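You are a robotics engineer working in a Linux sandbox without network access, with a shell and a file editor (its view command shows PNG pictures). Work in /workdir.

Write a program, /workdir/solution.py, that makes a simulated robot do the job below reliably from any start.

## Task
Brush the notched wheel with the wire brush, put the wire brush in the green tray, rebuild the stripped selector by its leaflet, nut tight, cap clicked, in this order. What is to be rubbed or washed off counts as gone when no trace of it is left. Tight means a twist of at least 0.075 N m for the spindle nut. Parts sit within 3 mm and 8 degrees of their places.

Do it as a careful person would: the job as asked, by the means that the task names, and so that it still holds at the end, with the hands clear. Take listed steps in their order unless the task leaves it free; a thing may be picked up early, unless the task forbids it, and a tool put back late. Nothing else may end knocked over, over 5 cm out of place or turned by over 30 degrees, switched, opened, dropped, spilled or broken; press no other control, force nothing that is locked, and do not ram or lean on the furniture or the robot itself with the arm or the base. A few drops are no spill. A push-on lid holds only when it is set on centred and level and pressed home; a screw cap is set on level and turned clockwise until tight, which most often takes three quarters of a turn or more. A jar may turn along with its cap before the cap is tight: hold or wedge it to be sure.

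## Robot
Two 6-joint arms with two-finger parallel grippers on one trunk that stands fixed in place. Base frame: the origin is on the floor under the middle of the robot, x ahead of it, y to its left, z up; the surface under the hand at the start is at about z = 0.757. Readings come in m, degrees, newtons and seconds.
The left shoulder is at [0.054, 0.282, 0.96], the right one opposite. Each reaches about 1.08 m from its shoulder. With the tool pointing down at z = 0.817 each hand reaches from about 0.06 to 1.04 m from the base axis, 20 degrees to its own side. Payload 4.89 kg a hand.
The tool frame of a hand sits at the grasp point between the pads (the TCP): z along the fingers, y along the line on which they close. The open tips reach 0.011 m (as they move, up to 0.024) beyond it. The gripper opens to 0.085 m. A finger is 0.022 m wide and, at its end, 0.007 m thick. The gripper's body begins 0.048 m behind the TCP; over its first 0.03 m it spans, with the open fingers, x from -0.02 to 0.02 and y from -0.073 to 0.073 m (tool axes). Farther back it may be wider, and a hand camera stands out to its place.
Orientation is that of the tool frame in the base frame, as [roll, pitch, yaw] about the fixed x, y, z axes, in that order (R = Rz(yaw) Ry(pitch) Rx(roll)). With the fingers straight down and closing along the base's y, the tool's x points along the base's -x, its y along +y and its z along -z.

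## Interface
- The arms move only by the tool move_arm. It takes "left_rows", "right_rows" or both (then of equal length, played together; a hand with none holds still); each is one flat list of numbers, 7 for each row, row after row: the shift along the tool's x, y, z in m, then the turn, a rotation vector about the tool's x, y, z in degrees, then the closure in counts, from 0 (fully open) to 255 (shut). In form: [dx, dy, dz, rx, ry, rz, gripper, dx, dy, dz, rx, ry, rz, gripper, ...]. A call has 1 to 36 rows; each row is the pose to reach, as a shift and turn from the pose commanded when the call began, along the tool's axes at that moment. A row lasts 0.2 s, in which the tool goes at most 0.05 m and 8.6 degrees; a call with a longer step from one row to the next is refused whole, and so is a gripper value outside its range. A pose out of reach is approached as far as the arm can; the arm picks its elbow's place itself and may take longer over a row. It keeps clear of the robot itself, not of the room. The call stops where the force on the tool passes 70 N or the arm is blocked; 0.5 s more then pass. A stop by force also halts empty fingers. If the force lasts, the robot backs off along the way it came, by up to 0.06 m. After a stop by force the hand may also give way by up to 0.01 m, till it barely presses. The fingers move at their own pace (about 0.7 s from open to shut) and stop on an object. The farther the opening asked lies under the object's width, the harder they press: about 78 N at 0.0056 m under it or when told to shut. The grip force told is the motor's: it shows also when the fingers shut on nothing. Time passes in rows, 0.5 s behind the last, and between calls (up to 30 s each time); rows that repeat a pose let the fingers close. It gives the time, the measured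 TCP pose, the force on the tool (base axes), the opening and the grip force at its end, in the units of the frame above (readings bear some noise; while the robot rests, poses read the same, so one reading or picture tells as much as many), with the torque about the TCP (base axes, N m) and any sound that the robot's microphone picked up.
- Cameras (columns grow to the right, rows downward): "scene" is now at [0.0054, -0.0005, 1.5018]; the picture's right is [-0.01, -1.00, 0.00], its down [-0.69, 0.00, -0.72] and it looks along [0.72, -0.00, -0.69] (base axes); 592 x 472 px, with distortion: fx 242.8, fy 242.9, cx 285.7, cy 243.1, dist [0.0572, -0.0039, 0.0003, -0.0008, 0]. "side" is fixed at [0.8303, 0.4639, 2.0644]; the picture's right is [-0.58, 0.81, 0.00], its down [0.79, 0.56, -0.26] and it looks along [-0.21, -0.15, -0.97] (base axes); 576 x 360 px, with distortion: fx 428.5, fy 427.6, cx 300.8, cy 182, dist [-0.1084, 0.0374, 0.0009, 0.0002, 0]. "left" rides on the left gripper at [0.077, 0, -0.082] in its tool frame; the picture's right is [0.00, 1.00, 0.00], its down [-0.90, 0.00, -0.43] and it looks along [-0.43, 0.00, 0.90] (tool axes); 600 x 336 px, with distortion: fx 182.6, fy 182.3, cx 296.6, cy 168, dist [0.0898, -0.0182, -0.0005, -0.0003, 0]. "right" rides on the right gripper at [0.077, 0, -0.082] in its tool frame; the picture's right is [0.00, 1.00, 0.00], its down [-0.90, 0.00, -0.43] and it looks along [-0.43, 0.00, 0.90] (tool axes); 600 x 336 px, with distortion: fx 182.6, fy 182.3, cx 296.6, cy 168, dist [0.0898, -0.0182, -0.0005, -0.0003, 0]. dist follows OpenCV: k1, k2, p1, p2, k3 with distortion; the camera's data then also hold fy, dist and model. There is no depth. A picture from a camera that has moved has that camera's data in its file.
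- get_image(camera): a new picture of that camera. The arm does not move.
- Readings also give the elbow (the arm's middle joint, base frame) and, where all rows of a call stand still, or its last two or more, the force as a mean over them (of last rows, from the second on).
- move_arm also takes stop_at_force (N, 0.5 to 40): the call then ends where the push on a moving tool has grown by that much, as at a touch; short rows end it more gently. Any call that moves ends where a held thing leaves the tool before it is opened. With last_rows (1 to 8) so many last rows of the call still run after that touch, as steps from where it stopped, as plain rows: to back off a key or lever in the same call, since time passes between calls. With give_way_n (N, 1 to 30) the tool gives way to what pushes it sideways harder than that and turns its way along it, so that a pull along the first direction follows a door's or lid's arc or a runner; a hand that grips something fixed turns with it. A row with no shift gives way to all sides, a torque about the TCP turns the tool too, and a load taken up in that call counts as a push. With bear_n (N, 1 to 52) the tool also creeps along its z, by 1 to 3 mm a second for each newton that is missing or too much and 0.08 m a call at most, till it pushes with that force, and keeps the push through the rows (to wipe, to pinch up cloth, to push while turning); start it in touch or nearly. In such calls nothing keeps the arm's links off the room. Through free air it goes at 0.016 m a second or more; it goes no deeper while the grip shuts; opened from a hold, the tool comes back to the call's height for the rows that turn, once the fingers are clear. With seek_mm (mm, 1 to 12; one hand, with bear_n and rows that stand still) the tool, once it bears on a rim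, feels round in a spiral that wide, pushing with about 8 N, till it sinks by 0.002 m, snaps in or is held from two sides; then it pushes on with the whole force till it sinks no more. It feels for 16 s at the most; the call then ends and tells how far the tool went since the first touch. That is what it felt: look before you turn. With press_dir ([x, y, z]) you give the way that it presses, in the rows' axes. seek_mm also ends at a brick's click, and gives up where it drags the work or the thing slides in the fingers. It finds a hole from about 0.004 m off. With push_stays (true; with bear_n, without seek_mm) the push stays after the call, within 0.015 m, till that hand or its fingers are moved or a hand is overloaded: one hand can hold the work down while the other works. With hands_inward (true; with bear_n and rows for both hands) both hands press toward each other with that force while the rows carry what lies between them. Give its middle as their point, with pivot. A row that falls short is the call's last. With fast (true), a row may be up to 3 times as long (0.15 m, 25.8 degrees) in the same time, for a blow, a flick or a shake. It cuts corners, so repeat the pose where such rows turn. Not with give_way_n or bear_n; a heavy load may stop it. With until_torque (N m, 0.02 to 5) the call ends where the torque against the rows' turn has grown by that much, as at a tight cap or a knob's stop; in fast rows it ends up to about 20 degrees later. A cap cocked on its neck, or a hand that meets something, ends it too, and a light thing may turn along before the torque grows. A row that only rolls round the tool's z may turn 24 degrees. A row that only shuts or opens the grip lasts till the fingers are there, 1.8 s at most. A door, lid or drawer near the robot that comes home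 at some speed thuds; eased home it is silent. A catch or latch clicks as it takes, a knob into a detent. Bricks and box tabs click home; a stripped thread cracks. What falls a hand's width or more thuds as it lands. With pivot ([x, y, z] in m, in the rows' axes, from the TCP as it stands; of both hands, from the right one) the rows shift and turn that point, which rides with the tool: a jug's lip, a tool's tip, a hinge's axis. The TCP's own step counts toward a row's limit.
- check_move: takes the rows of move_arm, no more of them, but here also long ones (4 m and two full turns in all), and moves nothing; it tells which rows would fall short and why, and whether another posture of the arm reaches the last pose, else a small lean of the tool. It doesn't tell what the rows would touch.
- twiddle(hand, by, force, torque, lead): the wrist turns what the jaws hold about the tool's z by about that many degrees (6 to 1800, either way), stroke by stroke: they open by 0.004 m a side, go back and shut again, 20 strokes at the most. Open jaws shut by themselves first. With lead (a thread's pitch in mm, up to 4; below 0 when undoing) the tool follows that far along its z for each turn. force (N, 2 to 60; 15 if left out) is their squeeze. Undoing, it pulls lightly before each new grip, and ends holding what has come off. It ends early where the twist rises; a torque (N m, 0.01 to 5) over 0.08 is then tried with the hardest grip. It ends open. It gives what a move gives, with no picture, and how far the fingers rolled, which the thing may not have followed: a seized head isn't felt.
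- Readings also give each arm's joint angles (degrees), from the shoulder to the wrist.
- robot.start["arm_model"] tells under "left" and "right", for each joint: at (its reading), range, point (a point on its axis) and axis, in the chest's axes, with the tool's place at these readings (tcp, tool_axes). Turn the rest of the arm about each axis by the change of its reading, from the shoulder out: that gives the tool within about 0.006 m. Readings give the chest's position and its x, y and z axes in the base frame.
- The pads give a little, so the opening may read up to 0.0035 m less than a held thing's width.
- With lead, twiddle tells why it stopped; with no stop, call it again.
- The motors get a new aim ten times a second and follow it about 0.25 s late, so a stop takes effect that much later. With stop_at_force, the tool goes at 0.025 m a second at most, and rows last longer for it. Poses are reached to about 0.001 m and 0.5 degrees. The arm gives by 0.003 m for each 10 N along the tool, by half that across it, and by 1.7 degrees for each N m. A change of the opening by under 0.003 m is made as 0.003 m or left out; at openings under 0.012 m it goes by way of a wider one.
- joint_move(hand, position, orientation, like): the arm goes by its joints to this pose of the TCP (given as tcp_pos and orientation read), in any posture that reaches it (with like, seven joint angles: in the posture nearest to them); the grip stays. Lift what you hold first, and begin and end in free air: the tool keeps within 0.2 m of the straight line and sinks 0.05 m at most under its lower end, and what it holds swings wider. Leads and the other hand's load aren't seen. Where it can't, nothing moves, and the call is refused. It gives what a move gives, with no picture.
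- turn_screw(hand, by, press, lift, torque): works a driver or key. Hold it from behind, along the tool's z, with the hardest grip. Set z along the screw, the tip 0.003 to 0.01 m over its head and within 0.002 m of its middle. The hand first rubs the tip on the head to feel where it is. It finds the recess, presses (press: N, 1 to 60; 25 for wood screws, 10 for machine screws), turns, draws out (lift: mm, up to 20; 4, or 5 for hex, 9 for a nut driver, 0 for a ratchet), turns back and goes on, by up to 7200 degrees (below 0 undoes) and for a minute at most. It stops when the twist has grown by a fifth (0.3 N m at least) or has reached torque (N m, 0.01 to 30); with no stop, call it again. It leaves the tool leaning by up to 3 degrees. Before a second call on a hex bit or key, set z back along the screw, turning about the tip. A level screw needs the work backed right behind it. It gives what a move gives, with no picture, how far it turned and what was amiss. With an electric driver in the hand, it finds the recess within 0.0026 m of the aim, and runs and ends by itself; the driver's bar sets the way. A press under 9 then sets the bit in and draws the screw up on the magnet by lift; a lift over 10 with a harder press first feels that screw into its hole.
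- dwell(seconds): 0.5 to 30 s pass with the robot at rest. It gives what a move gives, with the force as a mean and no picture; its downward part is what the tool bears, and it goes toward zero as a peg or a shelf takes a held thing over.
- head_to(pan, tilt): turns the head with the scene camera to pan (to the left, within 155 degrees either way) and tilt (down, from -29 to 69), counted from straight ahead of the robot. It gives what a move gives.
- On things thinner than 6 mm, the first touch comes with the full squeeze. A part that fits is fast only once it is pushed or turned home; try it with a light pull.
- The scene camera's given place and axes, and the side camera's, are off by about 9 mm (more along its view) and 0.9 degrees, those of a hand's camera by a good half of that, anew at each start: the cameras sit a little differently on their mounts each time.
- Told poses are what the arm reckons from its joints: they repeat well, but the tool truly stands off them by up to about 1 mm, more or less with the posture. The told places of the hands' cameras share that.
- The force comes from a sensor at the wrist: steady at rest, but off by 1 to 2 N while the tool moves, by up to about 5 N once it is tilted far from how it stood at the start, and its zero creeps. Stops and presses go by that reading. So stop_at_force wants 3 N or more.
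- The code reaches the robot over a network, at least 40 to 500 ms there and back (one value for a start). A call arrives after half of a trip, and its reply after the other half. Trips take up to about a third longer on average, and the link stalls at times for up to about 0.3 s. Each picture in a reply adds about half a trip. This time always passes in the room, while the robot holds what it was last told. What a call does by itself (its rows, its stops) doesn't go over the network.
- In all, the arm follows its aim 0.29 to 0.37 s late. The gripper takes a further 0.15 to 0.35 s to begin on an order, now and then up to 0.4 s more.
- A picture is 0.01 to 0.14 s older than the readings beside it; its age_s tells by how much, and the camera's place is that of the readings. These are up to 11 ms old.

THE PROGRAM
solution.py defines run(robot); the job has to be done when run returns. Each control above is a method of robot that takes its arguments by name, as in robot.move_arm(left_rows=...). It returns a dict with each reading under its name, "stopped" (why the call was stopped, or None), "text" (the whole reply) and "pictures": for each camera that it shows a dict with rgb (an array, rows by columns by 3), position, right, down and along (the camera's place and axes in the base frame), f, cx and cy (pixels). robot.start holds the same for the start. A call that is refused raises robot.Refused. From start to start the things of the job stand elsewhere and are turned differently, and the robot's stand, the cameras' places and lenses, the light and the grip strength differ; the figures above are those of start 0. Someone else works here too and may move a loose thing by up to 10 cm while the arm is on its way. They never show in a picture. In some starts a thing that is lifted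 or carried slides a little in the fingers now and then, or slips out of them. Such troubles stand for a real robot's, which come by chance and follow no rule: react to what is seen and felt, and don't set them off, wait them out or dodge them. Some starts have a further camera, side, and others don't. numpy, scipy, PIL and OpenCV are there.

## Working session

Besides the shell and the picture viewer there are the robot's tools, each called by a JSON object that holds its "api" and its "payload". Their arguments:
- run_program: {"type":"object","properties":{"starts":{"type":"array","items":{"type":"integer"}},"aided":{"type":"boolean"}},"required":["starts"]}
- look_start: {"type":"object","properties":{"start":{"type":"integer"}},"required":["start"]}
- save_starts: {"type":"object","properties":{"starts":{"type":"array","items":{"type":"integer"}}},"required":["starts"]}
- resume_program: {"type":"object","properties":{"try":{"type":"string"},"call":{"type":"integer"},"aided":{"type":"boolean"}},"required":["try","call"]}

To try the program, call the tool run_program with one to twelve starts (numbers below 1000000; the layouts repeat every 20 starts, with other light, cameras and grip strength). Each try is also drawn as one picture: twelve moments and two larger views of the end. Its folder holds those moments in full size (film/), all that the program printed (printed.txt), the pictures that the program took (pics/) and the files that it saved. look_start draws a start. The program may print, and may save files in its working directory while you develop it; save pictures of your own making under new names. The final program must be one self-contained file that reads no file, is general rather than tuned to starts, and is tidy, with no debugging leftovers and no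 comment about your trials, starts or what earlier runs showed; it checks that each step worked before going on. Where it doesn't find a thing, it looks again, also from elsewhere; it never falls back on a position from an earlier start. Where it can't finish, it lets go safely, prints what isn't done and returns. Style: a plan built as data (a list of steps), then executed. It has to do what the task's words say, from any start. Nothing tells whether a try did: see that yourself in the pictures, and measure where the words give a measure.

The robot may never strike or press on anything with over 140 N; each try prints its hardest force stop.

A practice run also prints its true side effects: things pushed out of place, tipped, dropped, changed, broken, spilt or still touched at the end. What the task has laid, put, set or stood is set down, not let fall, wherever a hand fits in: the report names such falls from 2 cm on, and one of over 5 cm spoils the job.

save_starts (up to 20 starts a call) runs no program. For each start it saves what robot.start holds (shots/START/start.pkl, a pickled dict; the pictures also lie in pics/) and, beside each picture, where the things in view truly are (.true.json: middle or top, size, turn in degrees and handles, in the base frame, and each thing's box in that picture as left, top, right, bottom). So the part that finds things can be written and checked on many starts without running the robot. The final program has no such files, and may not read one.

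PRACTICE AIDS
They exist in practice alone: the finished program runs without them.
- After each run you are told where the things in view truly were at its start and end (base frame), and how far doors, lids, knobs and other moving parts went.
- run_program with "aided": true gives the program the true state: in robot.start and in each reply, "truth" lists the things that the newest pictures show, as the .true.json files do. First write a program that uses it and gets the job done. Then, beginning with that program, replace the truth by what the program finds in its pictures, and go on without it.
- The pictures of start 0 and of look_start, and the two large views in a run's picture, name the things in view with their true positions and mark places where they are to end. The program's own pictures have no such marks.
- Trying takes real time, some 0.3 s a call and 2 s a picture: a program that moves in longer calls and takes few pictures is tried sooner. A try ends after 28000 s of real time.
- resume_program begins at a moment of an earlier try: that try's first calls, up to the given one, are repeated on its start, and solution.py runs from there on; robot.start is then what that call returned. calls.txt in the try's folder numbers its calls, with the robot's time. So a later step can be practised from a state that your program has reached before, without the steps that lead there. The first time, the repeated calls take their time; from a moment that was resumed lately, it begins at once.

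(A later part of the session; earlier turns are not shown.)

```bash
cd /workdir && cat src/00_base.py src/10_view.py src/20_model.py
```

```text
"""Brush the notched wheel, put the brush in the tray and rebuild the gear selector.

Lengths are in mm and angles in degrees; poses are 4 x 4 matrices in the base frame.
The hand cameras are calibrated on the bench's grain, parts are found by fitting edge
models to several pictures, and PLAN (at the end of the file) lists the steps of the job.
"""
import itertools
from collections import namedtuple
from functools import cache, cached_property

import cv2
import numpy as np
from scipy import ndimage
from scipy.spatial.transform import Rotation

# ---------------------------------------------------------------- geometry

X, Y, Z = np.eye(3)


def shift(x=0.0, y=0.0, z=0.0):
    pose = np.eye(4)
    pose[:3, 3] = x, y, z
    return pose


def turn(axis, degrees=1.0):
    pose = np.eye(4)
    pose[:3, :3] = cv2.Rodrigues(np.radians(np.asarray(axis, float) * degrees))[0]
    return pose


def inv(pose):
    out = np.eye(4)
    out[:3, :3] = pose[:3, :3].T
    out[:3, 3] = -pose[:3, :3].T @ pose[:3, 3]
    return out


def apply(pose, points):
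    return np.asarray(points, float) @ pose[:3, :3].T + pose[:3, 3]


def rotvec(pose):
    return Rotation.from_matrix(pose[:3, :3]).as_rotvec(degrees=True)


def nudge(step):
    """The pose of a small step: three shifts, then three turns."""
    return shift(*step[:3]) @ turn(step[3:6])


def raised(pose, height):
    return shift(0, 0, height) @ pose


def scaled(pose, scale):
    return shift(*pose[:3, 3] * (scale - 1)) @ pose


def unit(v):
    return v / np.maximum(np.linalg.norm(v, axis=-1, keepdims=True), 1e-12)


def length(v):
    return np.linalg.norm(v, axis=-1)


def wrap(degrees, period=360.0):
    return (degrees + period / 2) % period - period / 2


def heading(v):
    return np.degrees(np.arctan2(v[1], v[0]))


def angle(a, b):
    return np.degrees(np.arccos(np.clip(unit(a) @ unit(b), -1, 1)))


def robust_solve(residuals, x, scales, steps):
    """Gauss-Newton with Cauchy weights; residuals(x) gives (data rows, prior terms)."""
    x = np.array(x, float)
    for scale in scales:
        data, prior = residuals(x)
        weight = (1 + (data ** 2).sum(1, keepdims=True) / scale ** 2) ** -0.5
        base = np.r_[(data * weight).ravel(), prior]
        columns = []
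        for step in np.diag(steps):
            data, prior = residuals(x + step)
            columns.append(np.r_[(data * weight).ravel(), prior] - base)
        x -= np.linalg.lstsq(np.array(columns).T, base, rcond=None)[0] * steps
    return x


# ---------------------------------------------------------------- pictures

FULL_GAP = 85.0
MOUNT = shift(77, -1.3, -82.2) @ turn(Y, -25.5) @ turn(Z, 90)


def tip_reach(gap):
    """How far the finger tips stand beyond the TCP at this opening."""
    return np.sqrt(57.15 ** 2 - (gap / 2 - 5.5) ** 2) - 32.6


def corners(xs, ys, zs):
    return np.array(list(itertools.product(xs, ys, zs)), float)


def tint_of(rgb):
    """Lightness, warmth and greenness."""
    logs = np.log(rgb + 8)
    return np.stack([logs.mean(-1), logs[..., 0] - logs[..., 2], logs[..., 1] - logs[..., ::2].mean(-1)], -1)


class View:
    """One picture with its camera, and the hand on which that camera rides."""

    def __init__(self, picture, hand=None):
        self.rgb = np.asarray(picture["rgb"]).astype(np.float32)
        self.told = np.eye(4)
        axes = np.array([picture["right"], picture["down"], picture["along"]]).T
        self.told[:3, :3] = Rotation.from_matrix(axes).as_matrix()
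        self.told[:3, 3] = np.asarray(picture["position"]) * 1000
        self.focal = np.array([picture["f"], picture.get("fy", picture["f"])])
        self.centre = np.array([picture["cx"], picture["cy"]]) - 0.25
        self.dist = np.asarray(picture.get("dist", np.zeros(5)), float)
        self.hand = hand
        self.tool, self.gap = (hand.pose, hand.gap) if hand else (None, None)
        self.correct(hand.fix if hand else np.eye(4))

    def correct(self, fix):
        """Allow for the calibrated error of the camera's mount."""
        self.pose = self.told @ fix
        self.eye = self.pose[:3, 3]
        self.free = self._free_of_fingers()

    def _free_of_fingers(self):
        free = np.ones(self.rgb.shape[:2], np.uint8)
        if self.tool is not None:
            half, tip = self.gap / 2, tip_reach(self.gap)
            boxes = [corners((-12, 12), (half - 0.6, half + 8.5), (tip - 39, tip + 0.8)),
                     corners((-9, 9), (half + 6, half + 17), (tip - 60, tip - 4)),
                     corners((-20, 20), (half + 2, half + 34), (-70, tip - 37)),
                     corners((-20, 20), (half - 8, half + 34), (-70, tip - 52)),
                     corners((-30, 30), (0, 45), (-75, -56))]
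            for box, side in itertools.product(boxes, (1, -1)):
                outline = self.project(apply(self.tool, box * [1, side, 1]))
                cv2.fillConvexPoly(free, cv2.convexHull(np.round(outline).astype(np.int32)), 0)
        return free

    def _distort(self, x, y):
        k1, k2, p1, p2 = self.dist[:4]
        r2 = x * x + y * y
        gain = 1 + k1 * r2 + k2 * r2 * r2
        return (x * gain + 2 * p1 * x * y + p2 * (r2 + 2 * x * x),
                y * gain + p1 * (r2 + 2 * y * y) + 2 * p2 * x * y)

    def project(self, points):
        q = (points - self.eye) @ self.pose[:3, :3]
        depth = np.maximum(q[..., 2], 1.0)
        x, y = np.clip(q[..., 0] / depth, -1.8, 1.8), np.clip(q[..., 1] / depth, -1.2, 1.2)
        return np.stack(self._distort(x, y), -1) * self.focal + self.centre

    def local_rays(self, pixels):
        wanted = (np.asarray(pixels, float) - self.centre) / self.focal
        flat = wanted.copy()
        for _ in range(10):
            flat += wanted - np.stack(self._distort(flat[..., 0], flat[..., 1]), -1)
        return np.concatenate([flat, np.ones_like(flat[..., :1])], -1)

    def on_level(self, pixels, z):
        rays = self.local_rays(pixels) @ self.pose[:3, :3].T
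        return self.eye + rays * (z - self.eye[2]) / np.minimum(rays[..., 2:], -1e-3)

    def sees(self, pixels):
        return sample(self.free, pixels, cv2.INTER_NEAREST) > 0

    @cached_property
    def usual_grey(self):
        tint = tint_of(self.rgb[self.free > 0][::7])
        grey = (np.abs(tint[:, 1] - 0.05) < 0.22) & (tint[:, 0] > 3.8)
        return np.median(tint[grey] if grey.any() else tint, axis=0)

    def tint(self, pixels):
        return tint_of(sample(self.rgb, pixels)) - self.usual_grey

    @cached_property
    def edge_field(self):
        """Complex numbers: how distinct the edge at each pixel is, at twice the angle of its normal."""
        logs = blur(np.log(self.rgb + 25), 0.6)
        dx, dy = (cv2.Scharr(logs, -1, *order, scale=1 / 32) for order in ((1, 0), (0, 1)))
        field = ((dx + 1j * dy) ** 2).mean(2)
        return (field / (cv2.dilate(np.abs(field), np.ones((3, 3))) + 0.025 ** 2) * self.free).astype(np.complex64)

    @cached_property
    def soft_edges(self):
        return blur(self.edge_field, 0.7).astype(np.complex64)

    def shows(self, point, radius):
        """The share of a ball round this point that is in plain view."""
        return self.sees(self.project(point + radius * 0.6 * corners(*[(-1, 0, 1)] * 3))).mean()

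    def colours(self, points):
        """The colours at these points, and which of them are in plain view."""
        pixels = self.project(points)
        return sample(self.rgb, pixels), self.sees(pixels)


def sample(image, pixels, mode=cv2.INTER_LINEAR):
    pixels = np.asarray(pixels, np.float32)
    flat = pixels.reshape(-1, 2)
    padded = np.resize(flat, (len(flat) // 256 + 1, 256, 2))
    border = cv2.BORDER_CONSTANT if mode == cv2.INTER_NEAREST else cv2.BORDER_REPLICATE
    values = cv2.remap(image, padded, None, mode, borderMode=border)
    return values.reshape(-1, *image.shape[2:])[:len(flat)].reshape(pixels.shape[:-1] + image.shape[2:])


def level_grid(frame, xs, ys, z=0.0, step=1.0):
    gx, gy = np.meshgrid(np.arange(*xs, step), np.arange(*ys, step))
    return apply(frame, np.stack([gx, gy, np.full(gx.shape, float(z))], -1))


def blur(image, sigma):
    if np.iscomplexobj(image):
        return blur(image.real, sigma) + 1j * blur(image.imag, sigma)
    return cv2.GaussianBlur(image, (0, 0), sigma)


def match_grain(views, centre, z, reach):
    """Find patches of the bench's grain again in the other views."""
    half, size = 14, 210
    grid = level_grid(shift(*centre[:2]), (-size, size), (-size, size), z)
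    grains, usable = [], []
    for view in views:
        rgb, seen = view.colours(grid)
        grey = np.log(rgb.mean(2) + 15)
        grains.append(blur(grey, 1.2) - blur(grey, 4))
        seen &= length(grid[..., :2] - view.eye[:2]) < 1.6 * (view.eye[2] - z)
        usable.append(cv2.erode(seen.astype(np.uint8), np.ones((2 * half + 15,) * 2)))
    matches = []
    for row, col in itertools.product(range(40, 2 * size - 40, 16), repeat=2):
        seen = sorted((i for i in range(len(views)) if usable[i][row, col]),
                      key=lambda i: length(views[i].eye - grid[row, col]))
        for first, other in zip(seen[:1] * len(seen), seen[1:]):
            wide = half + reach
            fit = cv2.matchTemplate(grains[other][row - wide:row + wide + 1, col - wide:col + wide + 1],
                                    grains[first][row - half:row + half + 1, col - half:col + half + 1],
                                    cv2.TM_CCOEFF_NORMED)
            _, best, _, (u, v) = cv2.minMaxLoc(fit)
            if best < 0.7 or min(u, v) < 1 or max(u, v) >= 2 * reach:
                continue
            q = fit[v - 1:v + 2, u - 1:u + 2].astype(float)
            slope = np.array([q[1, 2] - q[1, 0], q[2, 1] - q[0, 1]]) / 2
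            mixed = (q[0, 2] + q[2, 0] - q[0, 0] - q[2, 2]) / 4
            sharp, axes = np.linalg.eigh([[2 * q[1, 1] - q[1, 0] - q[1, 2], mixed],
                                          [mixed, 2 * q[1, 1] - q[0, 1] - q[2, 1]]])
            offset = axes @ np.clip(axes.T @ slope / np.maximum(sharp, 0.02), -1, 1) + [u - reach, v - reach]
            rays = [views[i].local_rays(views[i].project(grid[row, col] + [*d, 0]))
                    for i, d in ((first, (0, 0)), (other, offset))]
            trust = (axes * np.sqrt(np.maximum(sharp - 0.02, 0) / (1.05 - best))).T
            matches.append((first, other, *rays, trust))
    return [np.array(column) for column in zip(*matches)]


def calibrate(views, centre):
    """The error of a hand camera's mount and the bench's height, from views of its grain."""
    told = np.array([view.told for view in views])
    x = np.r_[np.zeros(6), centre[2]]

    def residuals(x):
        poses = told @ nudge(x)

        def hits(index, local):
            rays, eyes = np.einsum("nij,nj->ni", poses[index, :3, :3], local), poses[index, :3, 3]
            slopes = rays[:, :2] / rays[:, 2:]
            return eyes[:, :2] + slopes * (x[6] - eyes[:, 2:]), slopes

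        (a, slope_a), (b, slope_b) = hits(first, first_rays), hits(other, other_rays)
        miss = np.einsum("nij,nj->ni", trust, a - b)
        if boards_count:
            raised = miss + 8.7 * np.einsum("nij,nj->ni", trust, slope_a - slope_b)
            miss = np.where((length(miss) < length(raised))[:, None], miss, raised)
        return miss, x[:6] * [0.02, 0.02, 0.02, 0.2, 0.2, 0.2]

    for reach, boards_count in ((24, False), (10, False), (10, True)):
        found = match_grain(views, centre, x[6], reach)
        if not found or len(found[0]) < 40:
            return None
        first, other, first_rays, other_rays, trust = found
        scales = [0.5, 0.3, 0.3, 0.3] if boards_count else [5, 3, 2, 1, 1, 0.5, 0.5, 0.3, 0.3]
        x = robust_solve(residuals, x, scales, np.full(7, 0.01))
        for view in views:
            view.correct(nudge(x))
    if np.median(length(residuals(x)[0])) > 0.7:
        return None
    return nudge(x), x[6]


# ---------------------------------------------------------------- edge models

def disc(radius, x=0.0, y=0.0, sides=32):
    a = np.arange(sides) * 2 * np.pi / sides
    return np.c_[x + radius * np.cos(a), y + radius * np.sin(a)]


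def slab(x0, x1, y0, y1, radius=0.0):
    if not radius:
        return np.array([(x1, y1), (x0, y1), (x0, y0), (x1, y0)], float)
    inner = slab(x0 + radius, x1 - radius, y0 + radius, y1 - radius)
    arcs = np.radians(np.arange(4)[:, None] * 90 + np.linspace(0, 90, 6))
    return (inner[:, None] + radius * np.stack([np.cos(arcs), np.sin(arcs)], -1)).reshape(-1, 2)


def link(a, b, radius):
    start = heading(np.subtract(b, a)) - 90
    arc = np.radians(start + np.linspace(0, 180, 13))
    rim = radius * np.c_[np.cos(arc), np.sin(arc)]
    return np.r_[b + rim, a - rim]


def keyed(radius, flat):
    """A round section with two flats that face along x."""
    first = np.arccos(flat / radius)
    arc = np.linspace(first, np.pi - first, 9)
    rim = radius * np.c_[np.cos(arc), np.sin(arc)]
    return np.r_[rim, -rim]


class Prism:
    """An outline drawn out from z0 to z1, with bores and rounded rims."""

    def __init__(self, outline, z0, z1, fillet=0.0, bores=(), pose=np.eye(4), edges=True):
        self.outline, self.z0, self.z1, self.fillet = np.asarray(outline, float), z0, z1, fillet
        self.bores, self.pose, self.edges = bores, pose, edges

    def edge_samples(self, spacing):
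        """Rows of: point, tangent, the two faces' normals, rim radius, whether it is a crease."""
        rows = []
        for loop in [self.outline] + [bore[::-1] for bore in self.bores]:
            loop = np.c_[loop, np.zeros(len(loop))]
            sides = np.roll(loop, -1, 0) - loop
            normals = np.cross(unit(sides), Z)
            run = np.r_[0, np.cumsum(length(sides))]
            count = int(run[-1] / spacing + 0.37) + 1
            at = (np.arange(count) + 0.43) * run[-1] / count
            index = np.searchsorted(run, at) - 1
            points = loop[index] + unit(sides)[index] * (at - run[index])[:, None]
            for z, face in ((self.z0, -Z), (self.z1, Z)):
                core = points + z * Z - self.fillet * (normals[index] + face)
                rows += [(*p, *t, *n, *face, self.fillet, 1) for p, t, n in zip(core, unit(sides)[index], normals[index])]
            low, high = self.z0 + self.fillet, self.z1 - self.fillet
            count = int((high - low) / spacing + 0.37) + 1
            for point, before, after in zip(loop, np.roll(normals, 1, 0), normals):
                if np.cross(before, after)[2] > 1e-6:
                    rows += [(*point[:2], z, *Z, *before, *after, 0, before @ after < 0.75)
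                             for z in low + (np.arange(count) + 0.5) * (high - low) / count]
        rows = np.array(rows, float)
        rows[:, :12] = (rows[:, :12].reshape(-1, 3) @ self.pose[:3, :3].T).reshape(-1, 12)
        rows[:, :3] += self.pose[:3, 3]
        return rows

    def vertices(self):
        return apply(self.pose, [(*p, z) for p in self.outline for z in (self.z0, self.z1)])

    def contains(self, points, cell):
        local = apply(inv(self.pose), points)
        low = self.outline.min(0) - 2 * cell
        section = np.zeros((np.ptp(self.outline, axis=0) * 4 / cell).astype(int)[::-1] + 16, np.uint8)
        for loop, value in [(self.outline, 1)] + [(bore, 0) for bore in self.bores]:
            cv2.fillPoly(section, [np.round((loop - low) * 4 / cell).astype(np.int32)], value)
        depth = cv2.distanceTransform(section, cv2.DIST_L2, 3) * cell / 4
        inward = sample(depth, (local[..., :2] - low) * 4 / cell, cv2.INTER_NEAREST)
        upward = np.minimum(local[..., 2] - self.z0, self.z1 - local[..., 2])
        corner = np.hypot(np.maximum(self.fillet - inward, 0), np.maximum(self.fillet - upward, 0))
        return (inward > 0) & (upward > 0) & (corner <= self.fillet)


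class Model:
    """A union of prisms: it knows which of its edges a camera sees."""

    def __init__(self, prisms, spacing=1.0, cell=0.3):
        self.prisms, self.spacing, self.cell = prisms, spacing, cell
        self.samples = np.vstack([p.edge_samples(spacing) for p in prisms if p.edges])
        self.vertices = np.vstack([p.vertices() for p in prisms])
        self.low, self.high = self.vertices.min(0), self.vertices.max(0)
        self.middle = (self.low + self.high) / 2
        self.radius = length(self.vertices - self.middle).max()

    @cached_property
    def solid(self):
        axes = [np.arange(a - self.cell / 2, b + 1.5 * self.cell, self.cell) for a, b in zip(self.low, self.high)]
        solid = np.zeros([len(a) for a in axes], bool)
        for prism in self.prisms:
            box = prism.vertices()
            part = tuple(slice(*np.searchsorted(a, (lo, hi))) for a, lo, hi in zip(axes, box.min(0), box.max(0)))
            cells = np.stack(np.meshgrid(*[a[s] for a, s in zip(axes, part)], indexing="ij"), -1)
            solid[part] |= prism.contains(cells, self.cell)
        return solid

    @cached_property
    def skin(self):
        return self.low + (np.argwhere(self.solid & ~ndimage.binary_erosion(self.solid)) - 0.5) * self.cell

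    @cached_property
    def mass_centre(self):
        return self.low + (np.argwhere(self.solid).mean(0) - 0.5) * self.cell

    @cached_property
    def feelers(self):
        """A few points of the edges, spread over the whole model."""
        points = self.samples[:, :3] + self.samples[:, 12:13] * (self.samples[:, 6:9] + self.samples[:, 9:12])
        chosen, distance = [], length(points - self.middle)
        for _ in range(48):
            chosen.append(points[distance.argmax()])
            distance = np.minimum(distance, length(points - chosen[-1]))
        return np.array(chosen)

    @cached_property
    def aspects(self):
        """Directions all round, with some edge points and tangents that are seen from each."""
        k = np.arange(200) + 0.5
        height = 1 - k / 100
        directions = np.c_[np.sqrt(1 - height ** 2)[:, None] * np.c_[np.cos(2.4 * k), np.sin(2.4 * k)], height]
        points, tangents = [], []
        for direction in directions:
            seen, along, _, outline, _ = self.edge_points(self.middle + direction * max(220, 4 * self.radius))
            run = np.cumsum(np.where(outline, 1, 0.4))
            some = np.searchsorted(run, (np.arange(44) + 0.5) / 44 * run[-1])
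            points.append(seen[some])
            tangents.append(along[some])
        return directions, np.float32(points), np.float32(tangents)

    def contains(self, points):
        index = np.clip((points - self.low) / self.cell + 1, 0, np.array(self.solid.shape) - 1).astype(int)
        return self.solid[index[..., 0], index[..., 1], index[..., 2]]

    def hides(self, points, eye):
        """Whether the model stands between these points and the eye."""
        rays = unit(eye - points) + 1e-9
        bounds = (np.array([self.low, self.high])[:, None] - points) / rays
        near, far = np.maximum(bounds.min(0).max(1), 0), bounds.max(0).min(1)
        hidden = far > near
        steps = near[hidden, None] + (far - near)[hidden, None] * np.linspace(0, 1, 28) ** 1.5
        hidden[hidden] = self.contains(points[hidden, None] + rays[hidden, None] * steps[..., None]).any(1)
        return hidden

    def edge_points(self, eye, index=None):
        """Edge points, tangents and outward normals, and which are outlines rather than creases."""
        rows = self.samples if index is None else self.samples[index]
        core, tangent, first, second = rows[:, :3], rows[:, 3:6], rows[:, 6:9], rows[:, 9:12]
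        rays = unit(eye - core)
        facing = np.c_[(first * rays).sum(1), (second * rays).sum(1)]
        outline = (facing.max(1) > 0) & (facing.min(1) <= 0)
        chosen = np.flatnonzero(outline | (rows[:, 13] > 0) & (facing.min(1) > 0.2) | (index is not None))
        across, between = unit(np.cross(tangent[chosen], rays[chosen])), unit((first + second)[chosen])
        across *= np.where((across * between).sum(1, keepdims=True) < 0, -1, 1)
        out = np.where(outline[chosen, None], across, between)
        points = core[chosen] + rows[chosen, 12:13] * out
        keep = ~self.hides(points + 1.5 * self.cell * out, eye) if index is None else slice(None)
        return points[keep], tangent[chosen][keep], across[keep], outline[chosen][keep], chosen[keep]


class Body:
    """A model at a pose and scale; score tells how well it matched the pictures."""

    def __init__(self, model, pose, scale=1.0, score=0.0):
        self.model, self.pose, self.scale, self.score = model, pose, scale, score

    def at(self, pose):
        return Body(self.model, pose, self.scale, self.score)

    @property
    def likeness(self):
        """The score against the least that a real thing earns; small, flat models match by chance more easily."""
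        height = np.ptp(self.feelers[:, 2])
        return self.score / (0.13 + 0.8 / np.sqrt(self.model.radius) - max(height - 35, 0) / 300)

    @property
    def hulls(self):
        return [self.world(prism.vertices()) for prism in self.model.prisms]

    @property
    def feelers(self):
        return self.world(self.model.feelers)

    def world(self, points):
        return apply(self.pose, np.asarray(points, float) * self.scale)

    def local(self, points):
        return apply(inv(self.pose), points) / self.scale

    def frame(self, x=0.0, y=0.0, z=0.0):
        return self.pose @ shift(x * self.scale, y * self.scale, z * self.scale)

    @property
    def middle(self):
        return self.world(self.model.middle)

    @property
    def foot(self):
        return self.world(self.model.vertices)[:, 2].min()

    def edges(self, view, blockers=()):
        """Visible edge points, their pixels, normals in the picture, and which are outlines."""
        points, tangents, across, outline, index = self.model.edge_points(self.local(view.eye))
        world = self.world(points)
        pixels = view.project(world)
        along = view.project(self.world(points + tangents)) - pixels
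        normals = unit(along)[:, ::-1] * [1, -1]
        normals *= np.where(((view.project(self.world(points + across)) - pixels) * normals).sum(1) < 0, -1, 1)[:, None]
        per_mm = view.focal[0] / length(world - view.eye)
        keep = view.sees(pixels) & (length(along) > 0.3 * per_mm)
        for other in blockers:
            keep[keep] = ~other.model.hides(other.local(world[keep] + unit(view.eye - world[keep])), other.local(view.eye))
        return world[keep], pixels[keep], normals[keep], outline[keep], index[keep]


def find_edges(view, pixels, normals, reach):
    """The offset along each normal to the picture's edge, and how distinct that edge is."""
    steps = np.arange(-reach - 1.5, reach + 1.6, 0.5)
    line = pixels[:, None] + normals[:, None] * steps[:, None]
    side = normals[:, None, ::-1] * [1, -1]
    profile = sum(sample(view.rgb, line + side * k, cv2.INTER_CUBIC) for k in (-1, 0, 1)) / 3
    slope = length(profile[:, 2:] - profile[:, :-2]) / np.sqrt(3)
    before, here, after = slope[:, :-2], slope[:, 1:-1], slope[:, 2:]
    merit = np.where((here >= before) & (here >= after), np.sqrt(here) * np.exp(-0.5 * (steps[2:-2] / reach) ** 2), 0)
    rows, best = np.arange(len(pixels)), merit.argmax(1)
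    a, b, c = before[rows, best], here[rows, best], after[rows, best]
    offsets = steps[2:-2][best] + 0.25 * (a - c) / np.minimum(a - 2 * b + c, -1e-6)
    found = merit[rows, best] > 0
    return np.where(found, offsets, 0), found * b ** 2 / (b ** 2 + (2 + 0.02 * profile.mean((1, 2))) ** 2)


def edge_rows(body, view, reach, blockers=()):
    """For each edge point: how it moves in the picture with a shift, turn and growth of the body."""
    world, pixels, normals, outline, index = body.edges(view, blockers)
    if not len(world):
        return np.zeros((0, 7)), np.zeros(0), np.zeros(0), index
    offsets, trust = find_edges(view, pixels, normals, reach)
    pull = np.stack([((view.project(world + 0.1 * axis) - pixels) * normals).sum(1) * 10 for axis in (X, Y, Z)], 1)
    arm = world - body.middle
    rows = np.c_[pull, np.radians(np.cross(arm, pull)), (pull * arm).sum(1) / 100]
    return rows, offsets, trust * np.where(outline, 1, 0.25), index


FREE = np.diag([5.0, 5, 5, 15, 15, 15, 0])
LEVEL = np.diag([5.0, 5, 0, 0, 0, 15, 0])


def in_plane(frame, turning=0):
    """The freedom to shift along a frame's x and y, and to turn about its z."""
    x, y, z = frame[:3, :3].T
    return np.array([(*3 * x, 0, 0, 0, 0), (*3 * y, 0, 0, 0, 0), (0, 0, 0, *turning * z, 0)])


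def refine(body, views, freedom=FREE, reaches=(4, 3, 3, 2, 2, 1.5, 1.5), blockers=()):
    """Fit a body to the pictures' edges; each row of freedom is a way in which it may move."""
    for reach in reaches:
        rows, offsets, trust, _ = (np.concatenate(c) for c in zip(*(edge_rows(body, v, reach, blockers) for v in views)))
        rows = rows @ freedom.T
        step = np.zeros(len(freedom))
        for spread in (reach / 1.5, reach / 3, reach / 4):
            weight = trust / (1 + ((offsets - rows @ step) / spread) ** 2)
            step = np.linalg.solve((rows.T * weight) @ rows + 4 * np.eye(len(step)), (rows.T * weight) @ offsets)
        step = step @ freedom
        middle = body.middle + step[:3]
        body = Body(body.model, turn(step[3:6]) @ body.pose, body.scale * (1 + step[6] / 100))
        body.pose = shift(*middle - body.middle) @ body.pose
    return body
```

```bash
cd /workdir && cat src/25_parts.py src/27_kinds.py src/30_find.py src/32_clutter.py
```

```text
# ---------------------------------------------------------------- the parts, at their nominal size
# Each is drawn as it sits in the selector: x to the right, y to the back, z up.

FRONT, SIDE, LYING = turn(X, 90), turn(Z, 90) @ turn(X, 90), turn(Y, 90)
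POST, PIN, ROLLER = (-43.7, 26.5), (0, -48.2), (3.2, -26)
SOCKETS = (62, 31.3, 70.5), (62, 9.4, 70.5)
BOARD_SPAN = (-300, 320), (-144.5, 55.5)
SPINDLE_STAND = (210, 10)
NOTCHES = (-35.6, -17.8, 0, 17.8, 35.6)


def toothed_rim():
    teeth = [(180 + 8.9 * k, 38.5 if k % 2 else 35.5) for k in range(-5, 6)]
    round_part = [(a, 38.5) for a in np.linspace(-135.5, 135.5, 46)[1:-1]]
    return np.array([turn(Z, a)[:2, 0] * radius for a, radius in teeth + round_part])


BOARD = Model([
    Prism(slab(*BOARD_SPAN[0], *BOARD_SPAN[1]), -9, 0, 0.5),
    Prism(slab(196, 224, -4, 24), 0, 18.4, bores=[disc(7, *SPINDLE_STAND)], edges=False),
    Prism(slab(103, 110, -34, 38), 0, 8, edges=False), Prism(slab(150.5, 157.5, -34, 38), 0, 8, edges=False),
    Prism(disc(6.5, -240, 11), 0, 9.5, edges=False), Prism(disc(3, -240, 11), 0, 18, edges=False),
    Prism(disc(4.3, -110, -100), 0, 8, edges=False)], 6.0, 1.0)
TRAY = Model([Prism(slab(-150, 150, -40, 40, 6), 0, 14, 0.5, [slab(-146, 146, -36, 36, 3)]),
              Prism(slab(-148, 148, -38, 38), 0, 4, edges=False)], 5.0, 1.0)


def turns(axis, degrees):
    return [turn(axis, d) for d in degrees]


def combined(*choices):
    return [np.linalg.multi_dot([np.eye(4), *poses]) for poses in itertools.product(*choices)]


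def is_brass(tint):
    return tint[..., 1] > 0.55


def is_steel(tint):
    return tint[..., 1] < 0.22


def is_black(tint):
    return (tint[..., 1] < 0.15) & (tint[..., 0] < 0.1)


def is_wood(tint):
    return (tint[..., 0] > 0.05) & (tint[..., 1] > 0.17) & (np.abs(tint[..., 2]) < 0.12)


def is_blue(tint):
    return tint[..., 1] < -0.3


def is_green(tint):
    return tint[..., 2] > 0.22


UPRIGHT = [np.eye(4)]
TILTS = UPRIGHT + [turn(turn(Z, a)[:3, 0], tilt) for tilt in (8, 16, 24) for a in range(0, 360, 30 if tilt > 8 else 60)]
ROLLS = turns(Y, (0, 90, 180, 270))
SHUFFLES = [shift(x, y) for x, y in disc(2, sides=4)]
ALONG_LEVER = [turn(Z, -7)]


def spins(step, span=360):
    return turns(Z, range(0, span, step))


def either_way_up(height):
    return [np.eye(4), shift(0, 0, height) @ turn(X, 180)]


class Grip:
    """A way to hold a part: the fingers close over width on a point, with their tips depth beyond it.

    yaw and lean turn the tool as in pointing(); ahead shifts the pads toward the hand's camera.
    """

    def __init__(self, point, yaw, width, lean=0.0, depth=3.5, ahead=0.0, cost=0.0):
        self.point, self.yaw, self.width, self.lean = point, yaw, width, lean
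        self.depth, self.ahead, self.cost = depth, ahead, cost

    def tool(self, body):
        reach = self.depth * body.scale - tip_reach(self.width * body.scale)
        return body.frame(*self.point) @ pointing((0, 0, 0), self.yaw, self.lean) @ shift(self.ahead, 0, reach)


def all_round(point, yaw, width, cost=0.0):
    """The grips from every side that close on one point."""
    return [Grip(point, yaw + half_turn, width, lean, 3.0, ahead, cost + abs(ahead) / 2)
            for half_turn in (0, 180) for lean in range(0, 360, 15) for ahead in (0, -7, 7)]


class Part(Model):
    """A loose part.

    colour: a test that its pixels pass; head: the middle of its most compact feature;
    lies: the orientations in which it is looked for; twins: the motions that leave it unchanged;
    rests: the ways in which it may be set down; carries: grips with which to move it there;
    near_misses: the motions after which it still looks much the same.
    """

    def __init__(self, name, prisms, colour, head, lies, carries, twins=UPRIGHT, rests=UPRIGHT,
                 near_misses=SHUFFLES, **sampling):
        super().__init__(prisms, **sampling)
        self.name, self.colour, self.head, self.lies = name, colour, np.array(head), np.array(lies)
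        self.carries, self.twins, self.rests, self.near_misses = carries, twins, rests, near_misses


KEY_HOLE = keyed(6.4, 4.3)
ON_END_OR_SIDE = UPRIGHT + combined(spins(15, 180), [FRONT])

HOUSING = Part(
    "housing",
    [Prism(slab(-61.3, 61.3, -41, 44.2, 1.5), 0, 20.2, 1),
     Prism([(-27, -21), (28, -21), (33.2, -12), (36, 0), (34.4, 13), (28.2, 25), (15, 35.4), (0, 38.1), (-46, 34.3),
            (-55, 30), (-58, 21)], 55.5, 62.5, 1, [disc(6.6)]),
     Prism(disc(3.5, *POST), 58, 90, 1),
     Prism(slab(1.6, 39, 55.2, 78, 2), 45.5, 62, 1.5, [disc(3.1, *socket[1:]) for socket in SOCKETS], SIDE),
     Prism([(59.3, 38), (57.5, 46), (55, 48), (31, 62), (-31, 62), (-55, 48), (-57.5, 46), (-59.3, 38), (-55, 32.4),
            (-31, 22), (31, 22), (55, 32.4)], 16, 22.7, 1, [slab(-35.5, 35.5, 24, 53.3, 3)], FRONT),
     Prism(slab(-14.2, 14.2, -31, -21), 10, 23.8, 0.3),
     Prism(np.r_[disc(35)[:17], [(-35, -15), (35, -15)]], 22, 56, edges=False),
     Prism(slab(-58, 58, -15, -10), 10, 48, edges=False)],
    is_steel, (0, 0, 50), turns(Z, range(-150, -29, 2)), [], spacing=2.0, cell=0.6)
BRUSH = Part(
    "wire brush",
    [Prism([(-123, 0.5), (-90, 4), (-60, 11), (-30, 18), (0, 19), (30, 18), (123, 18), (123, 30), (30, 28), (0, 27.5),
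            (-30, 27), (-60, 24.5), (-90, 19), (-123, 12)], -8, 8, 2, pose=FRONT), Prism(slab(32, 113, -7.5, 7.5), 0, 22)],
    is_steel, (0, 0, 23), UPRIGHT,
    [Grip((x, 0, 22), yaw, 18, lean, 9, cost=abs(x) / 4)
     for x in range(-40, 101, 20) for yaw in (0, 180) for lean in range(-45, 46, 15)],
    spacing=3.0, cell=0.6)
WHEEL = Part(
    "notched wheel",
    [Prism(toothed_rim(), 0, 10, 0.3, [KEY_HOLE]), Prism(disc(11), 5, 18, 0.7, [KEY_HOLE]),
     Prism(slab(9.3, 23.6, -29.7, -22), 5, 17, 0.5)],
    is_steel, (0, 0, 15), combined(TILTS, spins(12)),
    [Grip((0, 0, 15), yaw, 22) for yaw in (-20, -55, -90, 160, 125, 90)],
    near_misses=turns(Z, NOTCHES), spacing=1.5, cell=0.4)
ARM = Part(
    "shift arm",
    [Prism(slab(-11, 11, -11, 11, 3.5), 0, 12, 0.9, [KEY_HOLE]), Prism(link((0, -14), PIN, 6), 0.1, 9, 0.6),
     Prism(disc(3, *PIN), 5, 19, 0.8)],
    is_steel, (0, 0, 8), combined(spins(5), turns(X, range(-30, 31, 10)), ROLLS + turns(Y, (-22, 22))),
    all_round((0, -35, 4.5), 90, 12) + all_round((0, 0, 6), 90, 22) + all_round((0, -21.6, 5), 0, 65.2, 10),
    rests=ROLLS, near_misses=SHUFFLES + turns(Y, (-12, 12)))
SPINDLE = Part(
    "spindle",
    [Prism(keyed(5.9, 4.1), 0, 16, 0.5), Prism(disc(6), 15, 40, 0.4), Prism(keyed(5.9, 4.1), 39, 57.4, 0.5),
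     Prism(disc(3.9), 56, 65.5, 1)],
    is_steel, (0, 0, 58), spins(15, 180) + combined(spins(5), [LYING], spins(90, 180)),
    all_round((0, 0, 33), 0, 12) + all_round((0, 0, 33), 90, 12),
    twins=spins(180), near_misses=turns(Z, (-45, 45, 90)) + [shift(0, 0, -2), shift(0, 0, 2)])
LEVER = Part(
    "detent lever",
    [Prism(disc(7), 0, 9, 0.8, [disc(3.6)]), Prism(link((1.2, -9), ROLLER, 4.2), 0.3, 4.3, 1),
     Prism(disc(4.5, *ROLLER), -9, 2, 0.5)],
    is_steel, (0, 0, 5), combined(spins(8), turns(X, range(-36, 37, 9)), turns(Y, range(0, 360, 30)), ALONG_LEVER),
    all_round((0, 0, 4.5), 97, 14) + all_round((1.45, -11.75, 3), 7, 37.5, 10) + all_round((*ROLLER, -1), 97, 9, 15),
    rests=combined([turn(X, -18), *ROLLS[1:]], ALONG_LEVER), near_misses=SHUFFLES + turns(Y, (-15, 15)))
ADJUSTER = Part(
    "cable adjuster",
    [Prism(disc(6.35, sides=6), 0, 14, 0.3, pose=LYING @ turn(Z, 90)), Prism(disc(2.85), -14, 2, 1.5, pose=LYING)],
    is_brass, (6, 0, 0), spins(10) + combined(spins(20, 60), [LYING]),
    all_round((7, 0, 0), 0, 12.7),
    twins=turns(X, range(0, 360, 60)))
SHOE = Part(
    "brass shoe", [Prism(slab(-9, 9, -6, 6, 1.9), 0, 10, 0.2, [disc(3.1)])],
    is_brass, (0, 0, 5), combined(spins(10, 180), [np.eye(4), FRONT, LYING]),
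    all_round((0, 0, 5), 0, 12) + all_round((0, 0, 5), 90, 18) + all_round((4, 0, 5), 0, 12),
    twins=combined(spins(180), either_way_up(10)))
NUT = Part(
    "spindle nut", [Prism(disc(7.45, sides=6), 0, 9, 0.5, [disc(4.2)])],
    is_steel, (0, 0, 5), spins(12, 60) + ON_END_OR_SIDE[1:],
    all_round((0, 0, 4.5), 0, 12.9) + all_round((0, 0, 4.5), 90, 14.9, 10),
    twins=combined(spins(60), either_way_up(9)))
CAP = Part(
    "pivot cap", [Prism(disc(6.95), 0, 10, 1.4)],
    is_black, (0, 0, 5), ON_END_OR_SIDE, all_round((0, 0, 5), 0, 13.9), twins=spins(15))
SPRING = Part(
    "lever spring", [Prism(disc(6.4), 0.2, 12.8, 1, [disc(5.4)])],
    is_black, (0, 0, 7), ON_END_OR_SIDE, all_round((0, 0, 6.5), 0, 12.8), twins=combined(spins(15), either_way_up(13)))
KIT = WHEEL, ARM, SPINDLE, LEVER, ADJUSTER, ADJUSTER, SHOE, NUT, CAP, SPRING

# ---------------------------------------------------------------- finding things

def colour_map(views, grid, test):
    """For each point of the grid, whether any view shows a colour that passes the test."""
    found = np.zeros(grid.shape[:-1], np.float32)
    for view in views:
        pixels = view.project(grid)
        found[view.sees(pixels) & test(view.tint(pixels))] = 1
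    return found


def match_rectangles(views, centre, reach, yaws, rectangles):
    """The level pose at which rectangles (colour test, x range, y range, weight) fit best."""
    best, step, span = (0, None), 4.0, (-reach, reach)
    maps = [colour_map(views, level_grid(shift(*centre), span, span, 0, step), test) for test, *_ in rectangles]
    for yaw in yaws:
        grid = level_grid(turn(Z, yaw), span, span, 0, step)
        fit = 0
        for colour, (_, xs, ys, weight) in zip(maps, rectangles):
            size = int(np.ptp(xs) / step), int(np.ptp(ys) / step)
            colour = sample(colour, (grid[..., :2] + reach) / step, cv2.INTER_NEAREST)
            inside = 1.5 * cv2.blur(colour, size) - 0.5 * cv2.blur(colour, (size[0] + 8, size[1] + 8))
            fit += weight * ndimage.shift(inside, (-np.mean(ys) / step, -np.mean(xs) / step), order=1)
        cell = np.unravel_index(fit.argmax(), fit.shape)
        if fit[cell] > best[0]:
            best = fit[cell], shift(*centre + grid[cell]) @ turn(Z, yaw)
    return best


def find_board(views, height):
    """The rough pose of the housing, from the wooden board and the blue base on it."""
    fit, pose = match_rectangles(views, (700, 50, height), 700, range(-135, -44, 3),
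                                 [(is_wood, *np.multiply(BOARD_SPAN, 0.96), 1.0), (is_blue, (-60, 60), (-40, 50), 0.5)])
    return pose if fit > 0.6 else None


def depth_points(view, others):
    """A point in space for every second pixel (NaN where unsure), by sweeping through depths."""
    def grey(v):
        return blur(np.log(v.rgb.mean(2) + 20), 1.0)

    def mean(image):
        return cv2.blur(image, (5, 5))

    pixels = np.stack(np.meshgrid(*[np.arange(0, n, 2) for n in view.free.shape[::-1]]), -1)
    rays = unit(view.local_rays(pixels) @ view.pose[:3, :3].T)
    here = sample(grey(view), pixels) - 4
    spread = mean(here ** 2) - mean(here) ** 2
    greys = [grey(other) - 4 for other in others]
    nearness = np.linspace(1 / 800, 1 / 130, 90)
    coarse = cv2.resize(rays, None, fx=0.25, fy=0.25, interpolation=cv2.INTER_AREA)

    def match(near, other, image):
        there = cv2.resize(other.project(view.eye + coarse / near).astype(np.float32), here.shape[::-1])
        warped = sample(image, there)
        both = mean(here * warped) - mean(here) * mean(warped)
        return other.sees(there) * (2 * both) / (spread + mean(warped ** 2) - mean(warped) ** 2 + 1e-4)

    fits = np.array([np.sort([match(near, *pair) for pair in zip(others, greys)], 0)[-2:].mean(0) for near in nearness])
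    best = fits.argmax(0).astype(np.int8)
    rival = fits.max(0, initial=0, where=np.abs(np.arange(len(fits), dtype=np.int8)[:, None, None] - best) > 4)
    sure = (fits.max(0) > 0.7) & (1 - fits.max(0) < 0.7 * (1 - rival)) & view.sees(pixels)
    return np.where(sure[..., None], view.eye + rays / nearness[best][..., None], np.nan)


def clutter_points(views, bench):
    """Points on whatever stands about, on which several views agree."""
    if len(views) < 3:
        return np.zeros((0, 3))
    clouds = []
    for view in views:
        others = sorted((v for v in views if length(v.eye - view.eye) > 40), key=lambda v: length(v.eye - view.eye))
        clouds.append(depth_points(view, others[:4]).astype(np.float32))
    points = np.vstack([cloud[cloud[..., 2] > bench + 6 + (length(cloud - view.eye) / 140) ** 2]
                        for view, cloud in zip(views, clouds)])
    agree, deny = 0, 0
    for view, cloud in zip(views, clouds):
        pixels, distance = view.project(points), length(points - view.eye)
        beyond = np.where(view.sees(pixels), length(sample(cloud, pixels / 2, cv2.INTER_NEAREST) - view.eye) / distance, 0)
        agree += np.abs(beyond - 1) < 0.025
        deny += beyond > 1.12
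    return points[(agree >= 3) & (deny < agree - 1)]
```

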